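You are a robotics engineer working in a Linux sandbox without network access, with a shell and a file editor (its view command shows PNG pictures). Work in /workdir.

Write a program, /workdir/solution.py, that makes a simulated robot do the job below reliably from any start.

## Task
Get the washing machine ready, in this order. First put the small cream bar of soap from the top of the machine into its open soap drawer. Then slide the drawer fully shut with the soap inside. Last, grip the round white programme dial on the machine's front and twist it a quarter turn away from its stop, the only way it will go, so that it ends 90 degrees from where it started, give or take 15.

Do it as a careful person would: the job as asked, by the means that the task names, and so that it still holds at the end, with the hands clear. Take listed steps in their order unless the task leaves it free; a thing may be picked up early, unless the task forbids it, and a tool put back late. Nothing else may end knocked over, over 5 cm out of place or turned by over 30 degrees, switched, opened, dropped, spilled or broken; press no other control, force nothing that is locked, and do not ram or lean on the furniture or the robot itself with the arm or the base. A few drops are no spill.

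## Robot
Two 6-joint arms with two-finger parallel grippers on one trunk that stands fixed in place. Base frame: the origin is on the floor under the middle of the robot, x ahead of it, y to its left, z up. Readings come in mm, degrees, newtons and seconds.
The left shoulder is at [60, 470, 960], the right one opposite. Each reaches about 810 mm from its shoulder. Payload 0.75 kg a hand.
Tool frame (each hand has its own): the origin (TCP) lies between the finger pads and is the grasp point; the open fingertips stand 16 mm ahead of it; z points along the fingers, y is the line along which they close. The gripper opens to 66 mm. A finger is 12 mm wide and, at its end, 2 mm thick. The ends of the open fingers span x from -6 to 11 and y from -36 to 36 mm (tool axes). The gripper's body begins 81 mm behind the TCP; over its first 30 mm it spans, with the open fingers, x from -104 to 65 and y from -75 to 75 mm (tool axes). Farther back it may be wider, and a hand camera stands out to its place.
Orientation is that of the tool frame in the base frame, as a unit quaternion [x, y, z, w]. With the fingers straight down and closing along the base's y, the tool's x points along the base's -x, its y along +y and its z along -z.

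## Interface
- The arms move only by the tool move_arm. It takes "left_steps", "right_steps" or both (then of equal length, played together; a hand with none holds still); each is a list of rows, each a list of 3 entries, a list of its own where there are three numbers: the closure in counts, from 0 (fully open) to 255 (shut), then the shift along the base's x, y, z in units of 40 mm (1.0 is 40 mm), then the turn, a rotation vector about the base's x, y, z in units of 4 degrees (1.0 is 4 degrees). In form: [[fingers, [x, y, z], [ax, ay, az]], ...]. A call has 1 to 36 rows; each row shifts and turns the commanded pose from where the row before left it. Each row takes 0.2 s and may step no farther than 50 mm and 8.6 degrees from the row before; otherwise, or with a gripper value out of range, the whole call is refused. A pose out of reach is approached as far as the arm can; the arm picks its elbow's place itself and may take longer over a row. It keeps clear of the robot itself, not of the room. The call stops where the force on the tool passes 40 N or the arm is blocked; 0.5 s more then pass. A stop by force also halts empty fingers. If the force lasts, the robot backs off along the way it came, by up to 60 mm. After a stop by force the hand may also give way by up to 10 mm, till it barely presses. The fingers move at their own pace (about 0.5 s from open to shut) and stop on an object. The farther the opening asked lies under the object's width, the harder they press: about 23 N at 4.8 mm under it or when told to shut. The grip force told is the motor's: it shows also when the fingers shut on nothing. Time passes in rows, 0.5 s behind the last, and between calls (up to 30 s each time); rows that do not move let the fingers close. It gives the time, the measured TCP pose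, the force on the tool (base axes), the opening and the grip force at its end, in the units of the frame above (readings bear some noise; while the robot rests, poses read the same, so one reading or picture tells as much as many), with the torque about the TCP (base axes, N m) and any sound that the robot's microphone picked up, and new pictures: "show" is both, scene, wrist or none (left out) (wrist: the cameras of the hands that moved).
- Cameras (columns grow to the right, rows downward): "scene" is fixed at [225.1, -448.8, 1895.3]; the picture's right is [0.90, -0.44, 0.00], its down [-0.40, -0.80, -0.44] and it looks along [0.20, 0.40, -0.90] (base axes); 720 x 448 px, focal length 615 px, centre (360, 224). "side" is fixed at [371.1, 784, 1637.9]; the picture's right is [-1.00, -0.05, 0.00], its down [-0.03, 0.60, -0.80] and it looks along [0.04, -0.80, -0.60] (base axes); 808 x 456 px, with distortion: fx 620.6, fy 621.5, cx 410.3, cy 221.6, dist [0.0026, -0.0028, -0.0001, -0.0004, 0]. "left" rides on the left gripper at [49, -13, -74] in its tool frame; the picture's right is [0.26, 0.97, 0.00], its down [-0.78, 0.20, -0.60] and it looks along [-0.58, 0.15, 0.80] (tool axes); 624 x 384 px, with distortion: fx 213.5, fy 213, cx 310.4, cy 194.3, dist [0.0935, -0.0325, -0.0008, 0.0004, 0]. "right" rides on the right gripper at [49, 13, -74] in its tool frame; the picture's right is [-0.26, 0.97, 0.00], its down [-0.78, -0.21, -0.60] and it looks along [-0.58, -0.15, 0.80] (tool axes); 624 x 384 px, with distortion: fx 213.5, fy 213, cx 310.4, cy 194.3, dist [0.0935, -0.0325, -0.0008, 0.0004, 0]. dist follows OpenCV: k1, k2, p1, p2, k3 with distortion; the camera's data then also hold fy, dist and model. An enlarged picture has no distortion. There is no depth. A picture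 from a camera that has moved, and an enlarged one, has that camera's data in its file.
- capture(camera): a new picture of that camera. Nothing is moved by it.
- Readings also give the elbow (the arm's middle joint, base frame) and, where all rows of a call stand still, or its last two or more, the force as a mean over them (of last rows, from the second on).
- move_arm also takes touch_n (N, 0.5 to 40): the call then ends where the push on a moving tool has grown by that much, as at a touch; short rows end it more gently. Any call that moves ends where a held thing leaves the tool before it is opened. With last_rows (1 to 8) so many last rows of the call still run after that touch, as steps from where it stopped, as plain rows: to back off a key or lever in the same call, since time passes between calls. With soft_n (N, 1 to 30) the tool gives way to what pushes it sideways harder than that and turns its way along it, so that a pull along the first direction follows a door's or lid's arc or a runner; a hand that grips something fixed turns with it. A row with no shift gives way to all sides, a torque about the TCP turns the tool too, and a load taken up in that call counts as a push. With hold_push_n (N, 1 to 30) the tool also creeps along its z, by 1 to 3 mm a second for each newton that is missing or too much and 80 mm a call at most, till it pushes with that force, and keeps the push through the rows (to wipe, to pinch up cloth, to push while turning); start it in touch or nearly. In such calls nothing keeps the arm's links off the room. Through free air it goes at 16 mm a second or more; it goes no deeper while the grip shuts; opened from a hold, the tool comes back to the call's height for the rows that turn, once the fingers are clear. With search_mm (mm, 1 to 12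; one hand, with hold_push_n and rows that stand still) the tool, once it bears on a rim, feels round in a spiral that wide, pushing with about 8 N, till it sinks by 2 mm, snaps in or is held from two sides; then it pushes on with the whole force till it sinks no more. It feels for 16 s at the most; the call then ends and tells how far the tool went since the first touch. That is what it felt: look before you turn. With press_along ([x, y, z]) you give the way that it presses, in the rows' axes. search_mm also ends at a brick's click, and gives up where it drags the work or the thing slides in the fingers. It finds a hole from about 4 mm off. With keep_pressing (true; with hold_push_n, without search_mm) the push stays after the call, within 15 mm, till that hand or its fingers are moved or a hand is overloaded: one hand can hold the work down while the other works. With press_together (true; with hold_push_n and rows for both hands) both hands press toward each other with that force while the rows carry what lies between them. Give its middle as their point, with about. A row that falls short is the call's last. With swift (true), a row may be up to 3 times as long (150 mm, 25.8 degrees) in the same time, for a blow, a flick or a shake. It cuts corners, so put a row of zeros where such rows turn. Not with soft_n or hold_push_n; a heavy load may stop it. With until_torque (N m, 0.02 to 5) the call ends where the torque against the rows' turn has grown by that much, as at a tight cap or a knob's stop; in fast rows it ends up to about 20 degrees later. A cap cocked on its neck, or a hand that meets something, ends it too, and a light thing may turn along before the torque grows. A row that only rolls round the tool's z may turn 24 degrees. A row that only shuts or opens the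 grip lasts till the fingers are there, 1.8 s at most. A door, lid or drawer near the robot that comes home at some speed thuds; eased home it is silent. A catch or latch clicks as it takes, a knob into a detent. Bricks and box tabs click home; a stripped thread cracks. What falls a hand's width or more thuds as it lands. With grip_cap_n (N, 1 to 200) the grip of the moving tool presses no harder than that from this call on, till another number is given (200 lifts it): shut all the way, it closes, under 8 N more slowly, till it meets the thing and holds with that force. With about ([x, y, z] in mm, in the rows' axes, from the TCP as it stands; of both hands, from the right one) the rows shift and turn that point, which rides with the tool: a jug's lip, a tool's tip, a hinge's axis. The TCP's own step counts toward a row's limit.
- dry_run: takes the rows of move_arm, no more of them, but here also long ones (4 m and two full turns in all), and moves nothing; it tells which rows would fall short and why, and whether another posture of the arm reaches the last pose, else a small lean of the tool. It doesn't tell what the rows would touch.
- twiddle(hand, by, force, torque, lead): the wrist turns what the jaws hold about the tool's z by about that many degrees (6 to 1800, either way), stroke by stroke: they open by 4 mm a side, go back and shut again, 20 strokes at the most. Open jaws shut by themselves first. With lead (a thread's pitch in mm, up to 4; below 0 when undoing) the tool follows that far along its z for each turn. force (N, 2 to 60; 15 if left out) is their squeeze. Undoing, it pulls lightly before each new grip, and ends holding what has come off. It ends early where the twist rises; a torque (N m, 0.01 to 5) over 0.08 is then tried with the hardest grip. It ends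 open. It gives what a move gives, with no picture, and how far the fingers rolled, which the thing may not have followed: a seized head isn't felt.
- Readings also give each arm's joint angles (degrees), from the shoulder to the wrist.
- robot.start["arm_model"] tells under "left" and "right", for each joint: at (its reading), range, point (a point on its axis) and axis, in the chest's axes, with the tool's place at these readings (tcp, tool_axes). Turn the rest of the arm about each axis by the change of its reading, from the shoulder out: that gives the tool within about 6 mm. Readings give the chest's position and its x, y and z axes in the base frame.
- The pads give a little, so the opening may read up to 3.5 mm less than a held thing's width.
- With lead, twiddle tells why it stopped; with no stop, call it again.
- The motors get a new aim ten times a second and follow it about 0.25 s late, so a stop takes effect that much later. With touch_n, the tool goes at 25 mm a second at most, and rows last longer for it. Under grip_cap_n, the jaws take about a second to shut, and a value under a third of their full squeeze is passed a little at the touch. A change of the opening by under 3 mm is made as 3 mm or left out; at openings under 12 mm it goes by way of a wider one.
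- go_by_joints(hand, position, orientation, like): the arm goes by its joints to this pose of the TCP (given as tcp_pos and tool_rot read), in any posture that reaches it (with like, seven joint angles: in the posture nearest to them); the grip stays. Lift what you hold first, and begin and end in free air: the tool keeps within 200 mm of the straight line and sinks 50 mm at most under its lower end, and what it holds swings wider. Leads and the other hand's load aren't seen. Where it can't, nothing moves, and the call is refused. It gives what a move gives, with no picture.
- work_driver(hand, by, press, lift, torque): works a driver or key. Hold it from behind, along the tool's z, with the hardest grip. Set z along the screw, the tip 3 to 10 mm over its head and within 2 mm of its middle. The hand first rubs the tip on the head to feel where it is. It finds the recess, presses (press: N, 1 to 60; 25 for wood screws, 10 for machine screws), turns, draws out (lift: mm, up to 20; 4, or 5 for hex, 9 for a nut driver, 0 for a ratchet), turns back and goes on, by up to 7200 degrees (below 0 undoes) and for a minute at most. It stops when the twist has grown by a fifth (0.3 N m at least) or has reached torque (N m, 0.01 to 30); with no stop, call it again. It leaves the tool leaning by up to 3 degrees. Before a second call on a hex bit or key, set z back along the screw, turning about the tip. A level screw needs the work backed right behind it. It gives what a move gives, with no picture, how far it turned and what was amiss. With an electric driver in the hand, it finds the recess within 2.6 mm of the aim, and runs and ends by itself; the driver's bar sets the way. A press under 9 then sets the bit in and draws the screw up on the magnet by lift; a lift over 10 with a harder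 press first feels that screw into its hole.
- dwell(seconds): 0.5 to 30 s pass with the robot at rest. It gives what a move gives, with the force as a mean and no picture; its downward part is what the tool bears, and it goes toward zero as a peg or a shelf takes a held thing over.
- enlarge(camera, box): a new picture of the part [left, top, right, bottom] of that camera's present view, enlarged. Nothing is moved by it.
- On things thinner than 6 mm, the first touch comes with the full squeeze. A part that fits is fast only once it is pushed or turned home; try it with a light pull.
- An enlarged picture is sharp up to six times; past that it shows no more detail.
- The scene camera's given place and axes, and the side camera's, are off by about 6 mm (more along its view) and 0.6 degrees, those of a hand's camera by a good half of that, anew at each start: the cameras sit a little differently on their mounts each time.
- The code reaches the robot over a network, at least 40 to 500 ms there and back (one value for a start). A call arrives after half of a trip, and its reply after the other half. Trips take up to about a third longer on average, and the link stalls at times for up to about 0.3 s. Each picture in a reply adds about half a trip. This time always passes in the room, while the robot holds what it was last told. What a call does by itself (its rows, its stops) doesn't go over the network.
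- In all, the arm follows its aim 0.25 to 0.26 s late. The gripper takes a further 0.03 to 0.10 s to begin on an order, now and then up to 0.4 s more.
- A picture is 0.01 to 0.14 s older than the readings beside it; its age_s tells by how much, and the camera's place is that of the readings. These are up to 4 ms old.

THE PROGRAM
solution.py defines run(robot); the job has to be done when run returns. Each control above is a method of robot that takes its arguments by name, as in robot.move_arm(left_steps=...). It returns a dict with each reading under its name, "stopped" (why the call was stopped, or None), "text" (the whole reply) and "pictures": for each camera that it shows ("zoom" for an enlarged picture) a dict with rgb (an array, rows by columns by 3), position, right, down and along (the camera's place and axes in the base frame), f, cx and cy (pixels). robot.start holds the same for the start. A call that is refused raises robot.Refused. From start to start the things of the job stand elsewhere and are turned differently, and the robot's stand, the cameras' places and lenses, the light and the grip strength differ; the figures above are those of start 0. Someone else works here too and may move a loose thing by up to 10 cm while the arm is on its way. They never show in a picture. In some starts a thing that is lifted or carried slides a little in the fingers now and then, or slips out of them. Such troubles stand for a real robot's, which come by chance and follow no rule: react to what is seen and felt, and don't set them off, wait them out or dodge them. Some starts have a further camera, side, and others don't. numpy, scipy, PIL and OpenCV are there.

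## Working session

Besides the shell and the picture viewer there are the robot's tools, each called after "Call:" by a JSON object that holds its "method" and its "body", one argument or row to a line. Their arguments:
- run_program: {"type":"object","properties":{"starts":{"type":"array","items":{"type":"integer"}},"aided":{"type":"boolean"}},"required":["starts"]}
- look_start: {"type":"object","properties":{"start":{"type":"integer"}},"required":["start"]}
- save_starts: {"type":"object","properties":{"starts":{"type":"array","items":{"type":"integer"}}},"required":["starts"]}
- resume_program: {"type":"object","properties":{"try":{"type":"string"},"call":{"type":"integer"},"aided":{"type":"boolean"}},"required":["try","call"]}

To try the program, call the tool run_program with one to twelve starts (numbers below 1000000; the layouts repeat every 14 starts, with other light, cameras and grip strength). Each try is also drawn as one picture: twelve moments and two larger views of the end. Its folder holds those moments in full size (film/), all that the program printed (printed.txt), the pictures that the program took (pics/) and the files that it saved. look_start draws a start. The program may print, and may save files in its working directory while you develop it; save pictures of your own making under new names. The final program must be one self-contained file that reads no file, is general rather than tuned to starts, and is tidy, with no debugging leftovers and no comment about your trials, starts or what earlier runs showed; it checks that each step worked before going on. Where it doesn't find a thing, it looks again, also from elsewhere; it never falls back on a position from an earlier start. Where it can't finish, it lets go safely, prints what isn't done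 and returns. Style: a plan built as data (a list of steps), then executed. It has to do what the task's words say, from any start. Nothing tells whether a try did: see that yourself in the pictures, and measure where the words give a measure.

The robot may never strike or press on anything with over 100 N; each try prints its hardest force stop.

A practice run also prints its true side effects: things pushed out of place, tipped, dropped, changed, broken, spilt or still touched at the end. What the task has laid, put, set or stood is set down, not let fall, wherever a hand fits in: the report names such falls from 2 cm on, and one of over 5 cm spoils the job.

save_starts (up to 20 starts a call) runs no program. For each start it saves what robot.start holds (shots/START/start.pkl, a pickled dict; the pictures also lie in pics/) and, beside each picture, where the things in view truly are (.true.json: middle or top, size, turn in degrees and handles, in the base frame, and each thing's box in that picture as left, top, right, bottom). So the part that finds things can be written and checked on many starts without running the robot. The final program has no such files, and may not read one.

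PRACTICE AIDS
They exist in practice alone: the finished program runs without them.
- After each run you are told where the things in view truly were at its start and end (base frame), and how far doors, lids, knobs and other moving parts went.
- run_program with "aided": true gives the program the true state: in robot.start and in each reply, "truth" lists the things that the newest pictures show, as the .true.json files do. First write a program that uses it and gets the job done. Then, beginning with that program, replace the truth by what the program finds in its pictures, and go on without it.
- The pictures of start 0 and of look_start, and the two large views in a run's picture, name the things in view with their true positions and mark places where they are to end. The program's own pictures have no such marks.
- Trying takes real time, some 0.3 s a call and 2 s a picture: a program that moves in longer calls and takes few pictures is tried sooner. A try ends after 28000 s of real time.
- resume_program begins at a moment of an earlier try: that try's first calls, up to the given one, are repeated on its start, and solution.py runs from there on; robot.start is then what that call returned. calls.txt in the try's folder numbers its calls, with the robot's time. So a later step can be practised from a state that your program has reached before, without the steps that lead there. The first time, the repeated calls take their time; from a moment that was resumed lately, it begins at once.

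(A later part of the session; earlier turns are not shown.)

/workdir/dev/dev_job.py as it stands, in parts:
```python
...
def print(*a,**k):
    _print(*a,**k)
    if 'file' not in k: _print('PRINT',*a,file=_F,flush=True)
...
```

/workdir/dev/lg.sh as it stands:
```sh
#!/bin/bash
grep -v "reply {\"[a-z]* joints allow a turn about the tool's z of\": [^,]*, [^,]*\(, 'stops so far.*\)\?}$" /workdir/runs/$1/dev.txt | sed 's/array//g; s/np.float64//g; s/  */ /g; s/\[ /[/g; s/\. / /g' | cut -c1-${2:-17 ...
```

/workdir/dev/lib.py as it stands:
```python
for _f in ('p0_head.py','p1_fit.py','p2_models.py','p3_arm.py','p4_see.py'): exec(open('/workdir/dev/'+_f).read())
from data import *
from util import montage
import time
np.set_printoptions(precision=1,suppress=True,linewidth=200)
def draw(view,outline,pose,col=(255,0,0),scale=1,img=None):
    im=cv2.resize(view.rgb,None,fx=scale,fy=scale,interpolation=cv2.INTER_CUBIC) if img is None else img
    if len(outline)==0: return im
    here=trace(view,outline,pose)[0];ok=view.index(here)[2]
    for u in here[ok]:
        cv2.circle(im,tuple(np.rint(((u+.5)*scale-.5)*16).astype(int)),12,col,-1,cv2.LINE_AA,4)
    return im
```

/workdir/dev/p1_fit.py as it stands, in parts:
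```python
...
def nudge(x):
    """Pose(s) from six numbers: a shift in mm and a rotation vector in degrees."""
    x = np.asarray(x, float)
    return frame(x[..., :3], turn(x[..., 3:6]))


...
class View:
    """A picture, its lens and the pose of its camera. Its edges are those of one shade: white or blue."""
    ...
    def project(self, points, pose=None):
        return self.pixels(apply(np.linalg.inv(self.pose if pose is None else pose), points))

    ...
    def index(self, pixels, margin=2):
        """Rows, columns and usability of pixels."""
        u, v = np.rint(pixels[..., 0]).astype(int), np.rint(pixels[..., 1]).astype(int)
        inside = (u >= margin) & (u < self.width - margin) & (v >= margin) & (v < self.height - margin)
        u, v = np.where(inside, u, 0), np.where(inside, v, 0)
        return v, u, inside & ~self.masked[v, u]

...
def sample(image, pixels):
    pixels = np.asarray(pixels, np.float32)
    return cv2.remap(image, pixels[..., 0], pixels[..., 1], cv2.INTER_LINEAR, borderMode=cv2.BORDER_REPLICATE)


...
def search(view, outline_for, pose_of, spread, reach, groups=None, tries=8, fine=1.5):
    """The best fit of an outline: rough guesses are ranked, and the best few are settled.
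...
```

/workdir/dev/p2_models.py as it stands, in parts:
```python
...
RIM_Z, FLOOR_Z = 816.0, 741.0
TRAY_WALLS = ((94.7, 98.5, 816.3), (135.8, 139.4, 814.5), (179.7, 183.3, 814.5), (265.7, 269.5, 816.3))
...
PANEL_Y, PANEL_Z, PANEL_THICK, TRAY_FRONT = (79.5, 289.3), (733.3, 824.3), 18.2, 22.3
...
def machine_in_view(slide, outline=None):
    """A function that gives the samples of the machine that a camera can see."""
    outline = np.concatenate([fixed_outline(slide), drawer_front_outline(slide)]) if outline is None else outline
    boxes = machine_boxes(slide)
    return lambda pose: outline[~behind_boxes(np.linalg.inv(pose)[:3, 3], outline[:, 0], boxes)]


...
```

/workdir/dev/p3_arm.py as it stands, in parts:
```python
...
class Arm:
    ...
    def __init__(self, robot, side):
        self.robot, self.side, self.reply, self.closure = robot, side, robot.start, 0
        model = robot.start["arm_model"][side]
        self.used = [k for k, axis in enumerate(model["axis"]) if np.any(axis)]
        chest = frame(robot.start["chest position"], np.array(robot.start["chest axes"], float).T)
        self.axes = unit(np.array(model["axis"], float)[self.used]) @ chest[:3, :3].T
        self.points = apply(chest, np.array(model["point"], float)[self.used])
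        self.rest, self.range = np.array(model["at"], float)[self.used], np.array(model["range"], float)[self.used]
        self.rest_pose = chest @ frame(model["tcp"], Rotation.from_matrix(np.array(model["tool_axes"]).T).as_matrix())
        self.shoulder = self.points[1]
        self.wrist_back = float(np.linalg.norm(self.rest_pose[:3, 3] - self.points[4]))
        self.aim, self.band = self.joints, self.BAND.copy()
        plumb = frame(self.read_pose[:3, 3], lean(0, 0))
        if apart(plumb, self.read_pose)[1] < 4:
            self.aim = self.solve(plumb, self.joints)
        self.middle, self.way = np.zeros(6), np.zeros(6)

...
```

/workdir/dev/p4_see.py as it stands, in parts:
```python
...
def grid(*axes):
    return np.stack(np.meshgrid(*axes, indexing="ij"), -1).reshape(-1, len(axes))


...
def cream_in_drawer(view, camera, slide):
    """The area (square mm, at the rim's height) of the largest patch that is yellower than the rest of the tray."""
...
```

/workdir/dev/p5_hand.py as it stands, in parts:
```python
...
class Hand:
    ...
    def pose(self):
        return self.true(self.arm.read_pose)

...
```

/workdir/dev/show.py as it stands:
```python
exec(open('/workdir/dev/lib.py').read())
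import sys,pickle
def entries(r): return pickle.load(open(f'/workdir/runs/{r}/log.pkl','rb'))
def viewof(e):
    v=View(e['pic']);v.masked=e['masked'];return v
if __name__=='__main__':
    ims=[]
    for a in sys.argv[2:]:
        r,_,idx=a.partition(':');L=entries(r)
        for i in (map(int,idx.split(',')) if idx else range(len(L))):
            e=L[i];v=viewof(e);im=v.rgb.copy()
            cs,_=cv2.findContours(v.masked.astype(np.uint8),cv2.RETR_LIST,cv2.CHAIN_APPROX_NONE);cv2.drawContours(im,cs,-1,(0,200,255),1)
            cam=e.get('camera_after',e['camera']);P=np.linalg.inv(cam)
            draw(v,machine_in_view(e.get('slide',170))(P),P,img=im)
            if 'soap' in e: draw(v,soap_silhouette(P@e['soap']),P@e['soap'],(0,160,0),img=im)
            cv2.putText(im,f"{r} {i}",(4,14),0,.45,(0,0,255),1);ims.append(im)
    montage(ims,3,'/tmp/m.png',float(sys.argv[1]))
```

```bash
cd /workdir/dev; python3 show.py 1 035_start2013:5,6 035_start107:5,11,12,14,16,17,10; ./lg.sh 035_start107 150 | sed -n '130,230p' | sed 's/ q \[[^]]*\]//' | grep -v "^ drive.*[0-9] $"
```

```text
 grip [-3.5 0 19.3] ang 53.6 gap 47.0 29.0
== put the soap into the drawer
look 23 see_hold/g hand [62.5 10.1 945.4] gap 47.0 mount [0.5 2.6 -2.8]
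 hold [-14.3 -0.1 22.6] sup 0.66 ang 42.7 soap est [62.5 9.3 918.7] true (([74., 12., 930.]), 59.0, 66)
look 24 see_hold/g hand [-86.4 204.7 913.8] gap 47.0 mount [0.5 2.6 -2.8]
 hold [-19.1 -0.9 25.4] sup 0.74 ang 41.0 soap est [-81.8 202.6 882.4] true (([-78., 210., 901.]), 89.0, 68)
 locate True [-4.7 -2.7 9.4 4.7 1.5 -2.6] sup 0.55 n 175
look 25 see_hold/g hand [-84 214 908.7] gap 47.0 mount [0.5 2.6 -2.8]
 hold [-16.1 -1 25.4] sup 0.83 ang 43.8 soap est [-79.5 214.6 879 ] true (([-79., 223., 892.]), 89.0, 68)
 locate True [-4.5 -2.3 9.7 4.5 1.6 -2.7] sup 0.53 n 182
look 26 see_hold/g hand [-85.1 215.4 847 ] gap 47.0 mount [0.5 2.6 -2.8]
 hold [-16.4 -1.2 25.6] sup 0.63 ang 43.9 soap est [-80.8 212.6 817.2] true (([-81., 223., 828.]), 89.0, 63)
 locate True [-4.1 -1.9 9 4.9 1.9 -2.9] sup 0.69 n 138
look 27 soap_in_drawer/stow_soap hand [-86.5 214.4 894.4] gap 65.9 mount [0.5 2.6 -2.8]
 locate True [-3.6 -2.4 9.9 4.9 2.1 -2.7] sup 0.63 n 162
 find_slide 170.0
 drawer True 170.0 true 170.0 (([-71., 225., 751.]), -88.0, 0)
 cream 1053
== shut the drawer
look 28 shut_drawer/attempt hand [-200.8 141.7 889.7] gap 65.9 mount [0.5 2.6 -2.8]
 locate True [-9 0.7 3.5 4.2 2.4 -2.5] sup 0.63 n 254
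 inch tcp [487.7 -27.8 797.8] F [-9.8 -12.1 8.9] t 234.1
 inch tcp [489.2 -27.7 797.8] F [-11.3 -12.5 7.2] t 234.9
 inch tcp [490.6 -27.6 797.9] F [-11.9 -12.1 6 ] t 235.9
 inch tcp [492 -27.6 797.7] F [-12.3 -13.3 6.3] t 236.8
 inch tcp [493.3 -27.6 797.7] F [-12.6 -12.2 6.2] t 237.7
 inch tcp [494.9 -27.6 797.7] F [-12 -13.3 6.4] t 238.6
 inch tcp [496.3 -27.7 797.7] F [-12.4 -11.9 6.5] t 239.4
 inch tcp [497.9 -27.8 797.8] F [-11.8 -13.1 6.6] t 240.3
 inch tcp [499.9 -29 797.8] F [-12.6 -12.5 6.3] t 241.2
 inch tcp [502 -29.1 797.5] F [-12.5 -13.8 7.2] t 242.2
 inch tcp [504.1 -28.9 797.9] F [-12.4 -14.1 7.1] t 243.0
 inch tcp [505 -29.1 797.5] F [-11.2 -10.6 7 ] t 244.0
 inch tcp [506.4 -29.1 797.6] F [-12.5 -12.6 7 ] t 244.9
 inch tcp [508 -29.3 797.6] F [-12 -13 7.3] t 245.8
 inch tcp [509.5 -29.1 797.6] F [-12.9 -13.2 6.4] t 246.7
 inch tcp [510.9 -29.2 797.4] F [-12.1 -14.5 5.9] t 247.6
 inch tcp [513.2 -29.1 797.6] F [-12.1 -13.6 5.3] t 248.7
 reply {'heard': 'click'}
 inch tcp [515.3 -29.1 797.5] F [-13.2 -14.1 7.4] t 249.6
 inch tcp [515.5 -29.1 797.4] F [-17 -16.9 8.6] t 250.5
look 29 shut_drawer/attempt hand [-66.7 57.2 936.4] gap 65.9 mount [0.5 2.6 -2.8]
 locate True [-5.2 -1 3.3 4.9 1.5 -2.5] sup 0.66 n 102
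 find_slide 0.0
 drawer True 0.0 true -0.0 (([99., 225., 751.]), -88.0, 0)
== turn the dial a quarter turn
look 30 turn_dial/attempt hand [-74.1 1.8 806.2] gap 65.9 mount [0.5 2.6 -2.8]
 locate True [-10.7 -15.2 -8.1 4.3 2.4 -2.5] sup 0.64 n 111
look 31 see_dial/turn_dial hand [-53.1 1.2 774.7] gap 65.9 mount [0.5 2.6 -2.8]
 locate True [-6.5 -19.5 -9.2 3 3.3 -3.5] sup 0.65 n 101
 dial -0.7940333107954416 true 0.0
 reply {'heard': 'click, click'}
 drive [-19.2 0.3 774.7] err [-6.1 0.7 -1.2] 1.4 deg F [-21 -11 16.] st 410 t 285.0 ['heard: click, click']
 reply {'stopped in row 1 (right hand)': 'the force on the tool passed its limit at 40 N (the readings are from after the stop); the commanded pose is
look 32 see_dial/turn_dial hand [-52 1.8 775.8] gap 65.9 mount [0.5 2.6 -2.8]
 locate True [-6 -19.4 -9.1 3.1 3.1 -3.5] sup 0.61 n 113
 dial 92.52702655502117 true 90.4
== take the hand away
PRINT The soap is in the drawer, the drawer is shut and the dial is turned.
```

View /tmp/m.png

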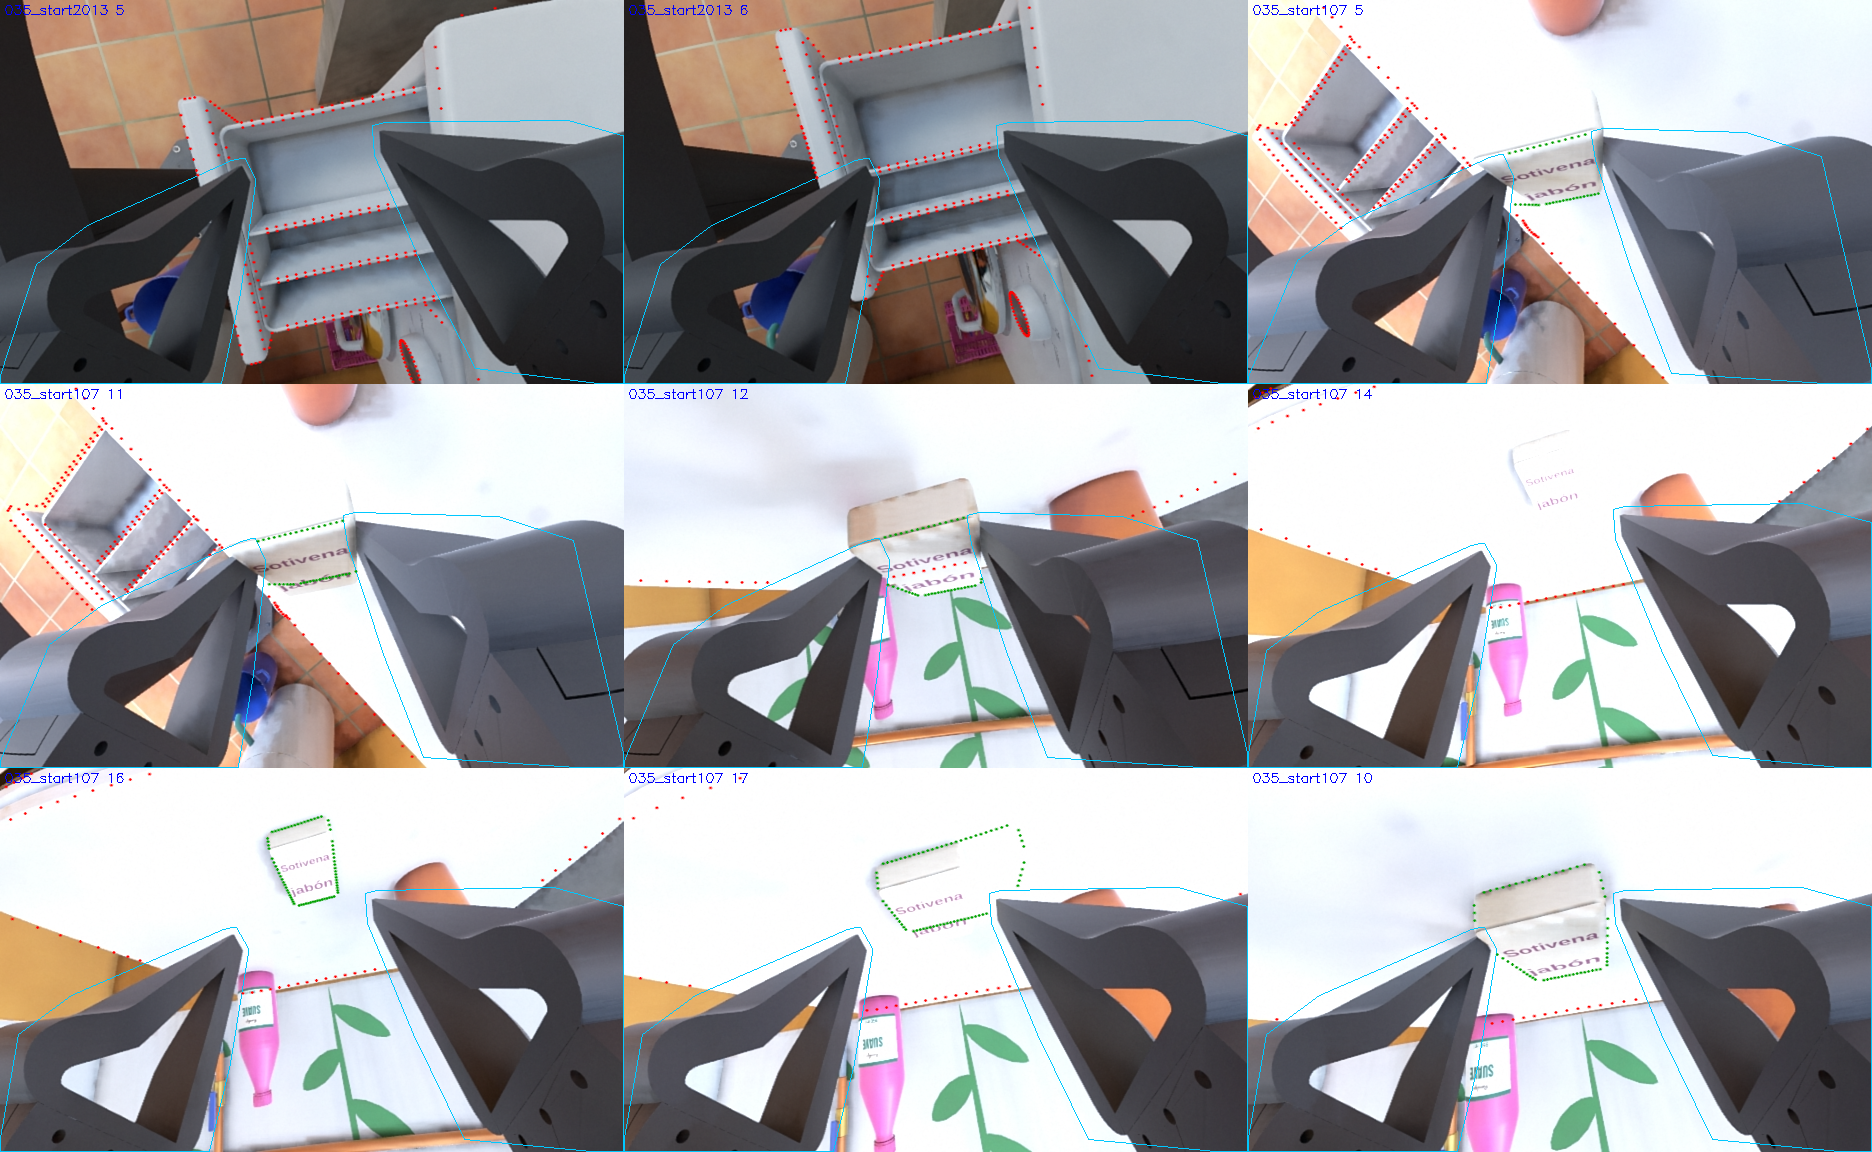

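```bash
cd /workdir/dev; cat > t21.py <<'EOF'
exec(open('show.py').read().split("if __name__")[0])
import glob,os
D=[]
for d in sorted(glob.glob('../runs/0*')):
    r=os.path.basename(d)
    if not os.path.exists(d+'/log.pkl') or r<'012': continue
    L=entries(r)
    if not L or 'drawer' not in L[0]['truth']: continue
    O=np.array(L[0]['truth']['drawer']['handles'][0])+[194,-185,-751]
    for i,e in enumerate(L):
        if 'camera_after' not in e or e.get('slide',0)<150: continue
        if e['tag'].startswith(('soap_in_drawer','stow_soap')):
            c=np.array(e['truth']['soap']['centre'])-O
            D.append(dict(r=r,i=i,pic=e['pic'],masked=e['masked'],cam=e['camera_after'],slide=e['slide'],inside=c[2]<820,c=c,kind='check'))
        elif e['tag'].startswith('see_hold') and e['hand'][2,3]>880 and e['hand'][0,3]<-40 and e['support']>0.45:
            D.append(dict(r=r,i=i,pic=e['pic'],masked=e['masked'],cam=e['camera_after'],slide=e['slide'],inside=False,c=None,kind='hold'))
pickle.dump(D,open('drawer_set.pkl','wb'))
print(Counter((x['kind'],x['inside']) for x in D))
ims=[]
for x in D:
    if x['kind']!='check': continue
    v=View(x['pic']);xs,ys=np.arange(-150,0,1.0),np.arange(270,94,-1.0)
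    px=v.project(grid(xs,ys,[RIM_Z]),x['cam']).reshape(len(xs),len(ys),2)
    im=np.ascontiguousarray(sample(v.rgb,px).transpose(1,0,2));cv2.putText(im,x['r'][1:3]+' '+x['r'][9:],(2,170),0,.4,(255,0,0),1);ims.append(im)
while len(ims)%12: ims.append(0*ims[0])
cv2.imwrite('/tmp/m.png',np.vstack([np.hstack(ims[k:k+12]) for k in range(0,len(ims),12)])[...,::-1])
EOF
python3 t21.py
```

```text
Counter({('hold', False): 109, ('check', np.True_): 55, ('check', np.False_): 8})
```

View /tmp/m.png

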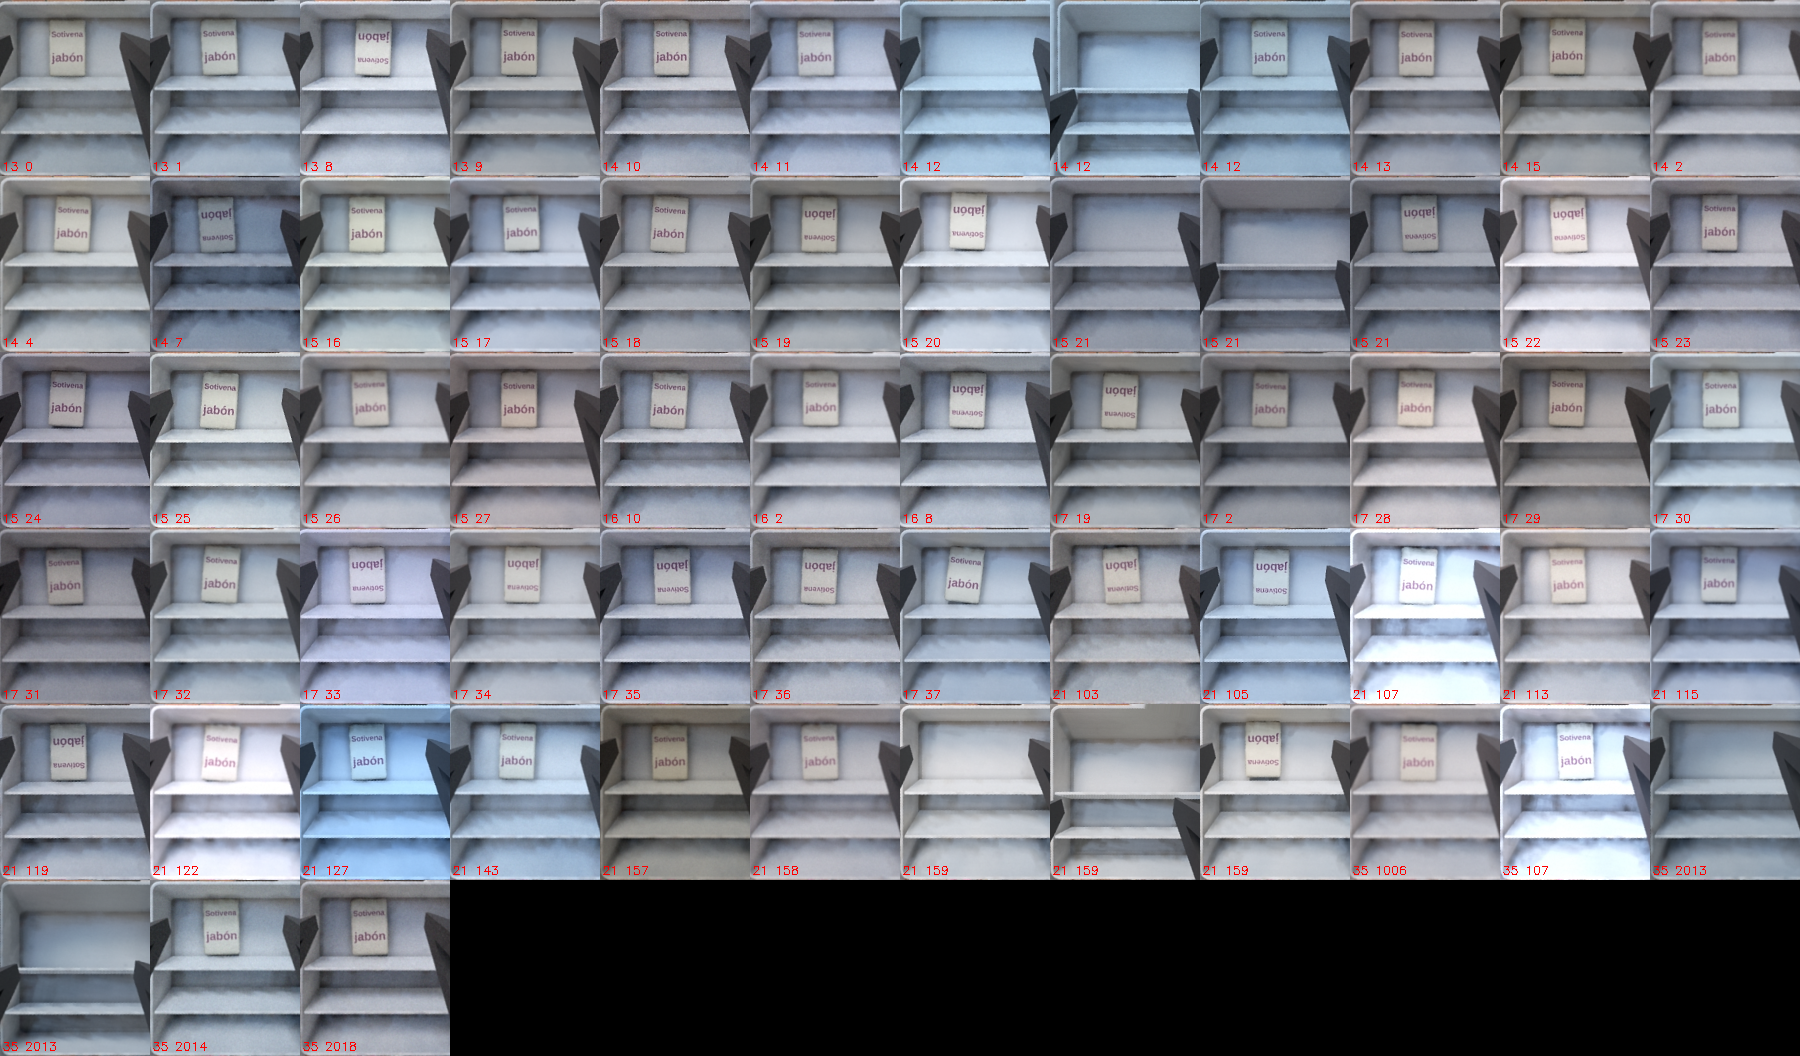

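```bash
cd /workdir/dev; cat > t22.py <<'EOF'
exec(open('show.py').read().split("if __name__")[0])
import json
D=pickle.load(open('drawer_set.pkl','rb'))
def load(f):
    j=json.load(open(f.replace('.png','.json')));j['rgb']=cv2.imread(f)[...,::-1].copy();return j
import glob,os
if not os.path.exists('extra_set.pkl'):
    E=[]
    ref=[x for x in D if x['kind']=='check']
    for r,ins in (('022_start1001',True),('022_start1007',True),('030_start2015',False)):
        fs=sorted(glob.glob(f'../runs/{r}/pics/*_right.png'))
        for f in fs:
            for x in (ref[0],ref[7]):
                v=View(load(f));v.masked=x['masked']
                if abs(v.pose[2,3]-x['pic']['position'][2])>25 or np.dot(v.pose[:3,0],x['pic']['right'])<0.95: continue
                fit=search(v,machine_in_view(170),lambda d:np.linalg.inv(x['cam']@nudge(d)),[12]*3+[3]*3,14,tries=12)
                if fit.support>0.6:
                    E.append(dict(r=r,i=f[-13:-10],pic=v.picture,masked=v.masked,cam=np.linalg.inv(fit.pose),slide=170,inside=ins,kind='extra'));break
    pickle.dump(E,open('extra_set.pkl','wb'))
D+=pickle.load(open('extra_set.pkl','rb'))
def feats(view,camera,slide):
    xs, ys = np.arange(TRAY_FRONT - slide + 6, -4, 1.0), np.arange(TRAY_WALLS[0][1] + 2, TRAY_WALLS[3][0] - 2, 1.0)
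    pixels = view.project(grid(xs, ys, [RIM_Z]), camera).reshape(len(xs), len(ys), 2)
    seen = view.index(pixels)[2]
    lg=np.log(sample(view.rgb, pixels).astype(np.float32) + 25)
    yellow = cv2.GaussianBlur(lg @ np.float32([0.75, 0.25, -1]), (0, 0), 1.2)
    th=cv2.morphologyEx(np.where(seen,yellow,np.float32(9)),cv2.MORPH_TOPHAT,np.ones((71,1),np.uint8))
    out=[]
    for t in (0.05,0.06,0.075):
        cream = cv2.morphologyEx((seen & (th > t)).astype(np.uint8), cv2.MORPH_OPEN, np.ones((9, 9), np.uint8))
        out.append(int(cv2.connectedComponentsWithStats(cream)[2][1:, cv2.CC_STAT_AREA].max(initial=0)))
    purple=cv2.GaussianBlur(lg@np.float32([0.6,-1,0.4]),(0,0),0.8)
    p=cv2.morphologyEx(purple,cv2.MORPH_TOPHAT,np.ones((11,11),np.uint8))
    ok=cv2.erode(seen.astype(np.uint8),np.ones((7,7),np.uint8))>0
    out+=[int((ok&(p>t)).sum()) for t in (0.06,0.1)]
    return out
R=[]
for x in D:
    v=View(x['pic']);v.masked=x['masked'];R.append((x['r'],x['i'],x['kind'],bool(x['inside']),cream_in_drawer(v,x['cam'],x['slide']),*feats(v,x['cam'],x['slide'])))
for r in R:
    if r[2]=='extra' or (r[2]=='check' and not r[3]): print(r)
for k,n in enumerate(('old','th.05','th.06','th.075','pu.06','pu.1')):
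    print(n,'in',sorted(r[4+k] for r in R if r[3] and r[2]=='check')[:6],'| empty',sorted((r[4+k] for r in R if not r[3] and r[2]=='check'),reverse=True)[:4],'| hold',sorted((r[4+k] for r in R if r[2]=='hold'),reverse=True)[:10])
EOF
python3 t22.py
```

```text
('014_start12', 5, 'check', False, 0, 219, 169, 118, 0, 0)
('014_start12', 6, 'check', False, 0, 529, 435, 203, 0, 0)
('015_start21', 5, 'check', False, 0, 320, 200, 144, 0, 0)
('015_start21', 6, 'check', False, 0, 603, 550, 456, 0, 0)
('021_start159', 5, 'check', False, 0, 236, 192, 143, 0, 0)
('021_start159', 6, 'check', False, 0, 416, 343, 260, 0, 0)
('035_start2013', 5, 'check', False, 0, 367, 325, 147, 0, 0)
('035_start2013', 6, 'check', False, 524, 625, 576, 501, 0, 0)
('022_start1001', '030', 'extra', True, 0, 243, 148, 54, 20, 0)
('022_start1001', '046', 'extra', True, 2033, 2218, 2148, 1992, 121, 8)
('022_start1007', '028', 'extra', True, 108, 484, 331, 239, 5, 0)
('022_start1007', '045', 'extra', True, 1599, 1800, 1737, 1663, 176, 8)
('030_start2015', '034', 'extra', False, 0, 788, 750, 679, 0, 0)
('030_start2015', '092', 'extra', False, 2054, 2227, 2174, 2081, 300, 66)
old in [666, 893, 900, 1053, 1061, 1190] | empty [524, 0, 0, 0] | hold [2224, 1393, 1054, 393, 329, 275, 233, 194, 181, 172]
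th.05 in [1914, 1927, 1949, 1964, 1976, 1983] | empty [625, 603, 529, 416] | hold [908, 902, 897, 878, 860, 813, 792, 748, 734, 734]
th.06 in [1432, 1828, 1855, 1861, 1882, 1895] | empty [576, 550, 435, 343] | hold [893, 859, 806, 795, 773, 744, 699, 695, 694, 680]
th.075 in [854, 987, 1079, 1241, 1281, 1286] | empty [501, 456, 260, 203] | hold [819, 784, 740, 710, 706, 663, 657, 602, 571, 544]
pu.06 in [205, 207, 213, 214, 216, 219] | empty [0, 0, 0, 0] | hold [504, 490, 459, 452, 450, 442, 437, 434, 434, 417]
pu.1 in [4, 5, 6, 7, 8, 8] | empty [0, 0, 0, 0] | hold [269, 233, 232, 228, 227, 222, 220, 218, 218, 212]
```

```bash
cd /workdir/dev; ./lg.sh 035_start107 230 | tail -22; cat > t23.py <<'EOF'
exec(open('show.py').read().split("if __name__")[0])
import glob,os
for d in sorted(glob.glob('../runs/0*')):
    r=os.path.basename(d)
    if not os.path.exists(d+'/log.pkl') or r<'013': continue
    L=entries(r)
    g=[(e['tag'][:9],float((e['pic']['rgb'].min(2)>247)[:140].mean()),np.median(e['pic']['rgb'][330:380,20:120])) for e in L if e['tag'].startswith(('see_soap','find_soap'))]
    if max(x[1] for x in g)>0.05: print(r,' '.join('%s:%.2f/%d'%(x[0][0],x[1],x[2]) for x in g))
EOF
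python3 t23.py; python3 - <<'EOF'
import glob,cv2,numpy as np
for d in sorted(glob.glob('/workdir/runs/022_*')+glob.glob('/workdir/runs/030_*')):
    g=[(cv2.imread(f).min(2)>247)[:140].mean() for f in sorted(glob.glob(d+'/pics/*_right.png'))[2:6]]
    if max(g)>0.02: print(d,np.round(g,2))
EOF
```

```text
 drawer True 0.0 true -0.0 (([99., 225., 751.]), -88.0, 0)
== turn the dial a quarter turn
 drive [-69.8 -0 808.5] err [-4.3 1.8 -2.3] 1.5 deg q [54 36 113 -104 44 -42.] F [2 3 4.] st 383 t 267.0 
look 30 turn_dial/attempt hand [-74.1 1.8 806.2] gap 65.9 mount [0.5 2.6 -2.8]
 locate True [-10.7 -15.2 -8.1 4.3 2.4 -2.5] sup 0.64 n 111
 drive [-52.2 -0 776.3] err [-0.9 1.2 -1.6] 0.8 deg q [54 50 107 -122 62 -24.] F [-6 -8 9.] st 407 t 269.8 
look 31 see_dial/turn_dial hand [-53.1 1.2 774.7] gap 65.9 mount [0.5 2.6 -2.8]
 locate True [-6.5 -19.5 -9.2 3 3.3 -3.5] sup 0.65 n 101
 dial -0.7940333107954416 true 0.0
 drive [-38.2 -0 776.3] err [1.7 -1.8 -0.3] 0.6 deg q [52 51 105 -123 63 -23.] F [-7 -7 10.] st 413 t 272.5 
 drive [-20.2 -0 776.3] err [0.2 0.2 0.5] 0.5 deg q [51 52 102 -125 61 -25.] F [-8 -8 9.] st 424 t 274.2 
 reply {'heard': 'click, click'}
 drive [-19.2 0.3 774.7] err [-6.1 0.7 -1.2] 1.4 deg q [44 58 107 -157 79 81.] F [-21 -11 16.] st 410 t 285.0 ['heard: click, click']
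 reply {'stopped in row 1 (right hand)': 'the force on the tool passed its limit at 40 N (the readings are from after the stop); the commanded pose is now the measured one'}
 drive [-57 1.2 774 ] err [-6.3 1 4.6] 1.1 deg q [48 57 114 -154 84 82.] F [6 6 -14.] st 386 t 288.1 
 drive [-52.2 -0 776.3] err [0.3 1.8 -0.4] 1.4 deg q [54 50 107 -121 63 -23.] F [-2 -4 -8.] st 405 t 292.7 
look 32 see_dial/turn_dial hand [-52 1.8 775.8] gap 65.9 mount [0.5 2.6 -2.8]
 locate True [-6 -19.4 -9.1 3.1 3.1 -3.5] sup 0.61 n 113
 dial 92.52702655502117 true 90.4
== take the hand away
 drive [-110 -30 960.] err [3.4 -4.3 2.2] 2.4 deg q [48 7 107 -35 44 -125.] F [6 7 -4.] st 400 t 298.3 
PRINT The soap is in the drawer, the drawer is shut and the dial is turned.
015_start20 f:0.01/55 s:0.47/63 s:0.23/61 s:0.00/60
021_start107 f:0.35/84 s:0.80/113 s:0.81/99 s:0.63/90 f:0.29/82 s:0.76/106 s:0.84/110 s:0.77/94 f:0.20/76 s:0.80/112 s:0.82/93 s:0.50/81
021_start122 f:0.01/58 s:0.00/51 s:0.14/56 s:0.00/49
035_start107 f:0.36/84 s:0.80/113 s:0.80/101 s:0.64/90 f:0.31/81 s:0.74/69 s:0.80/69 s:0.62/68 f:0.21/75 s:0.88/79 f:0.32/83 s:0.79/70 s:0.94/72 s:0.70/120 f:0.16/80 s:0.85/84 s:0.89/76 s:0.17/70
/workdir/runs/022_start1000 [0.18 0.64 0.51 0.36]
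/workdir/runs/022_start1002 [0.   0.   0.14 0.14]
/workdir/runs/022_start1003 [0.14 0.01 0.23 0.04]
```

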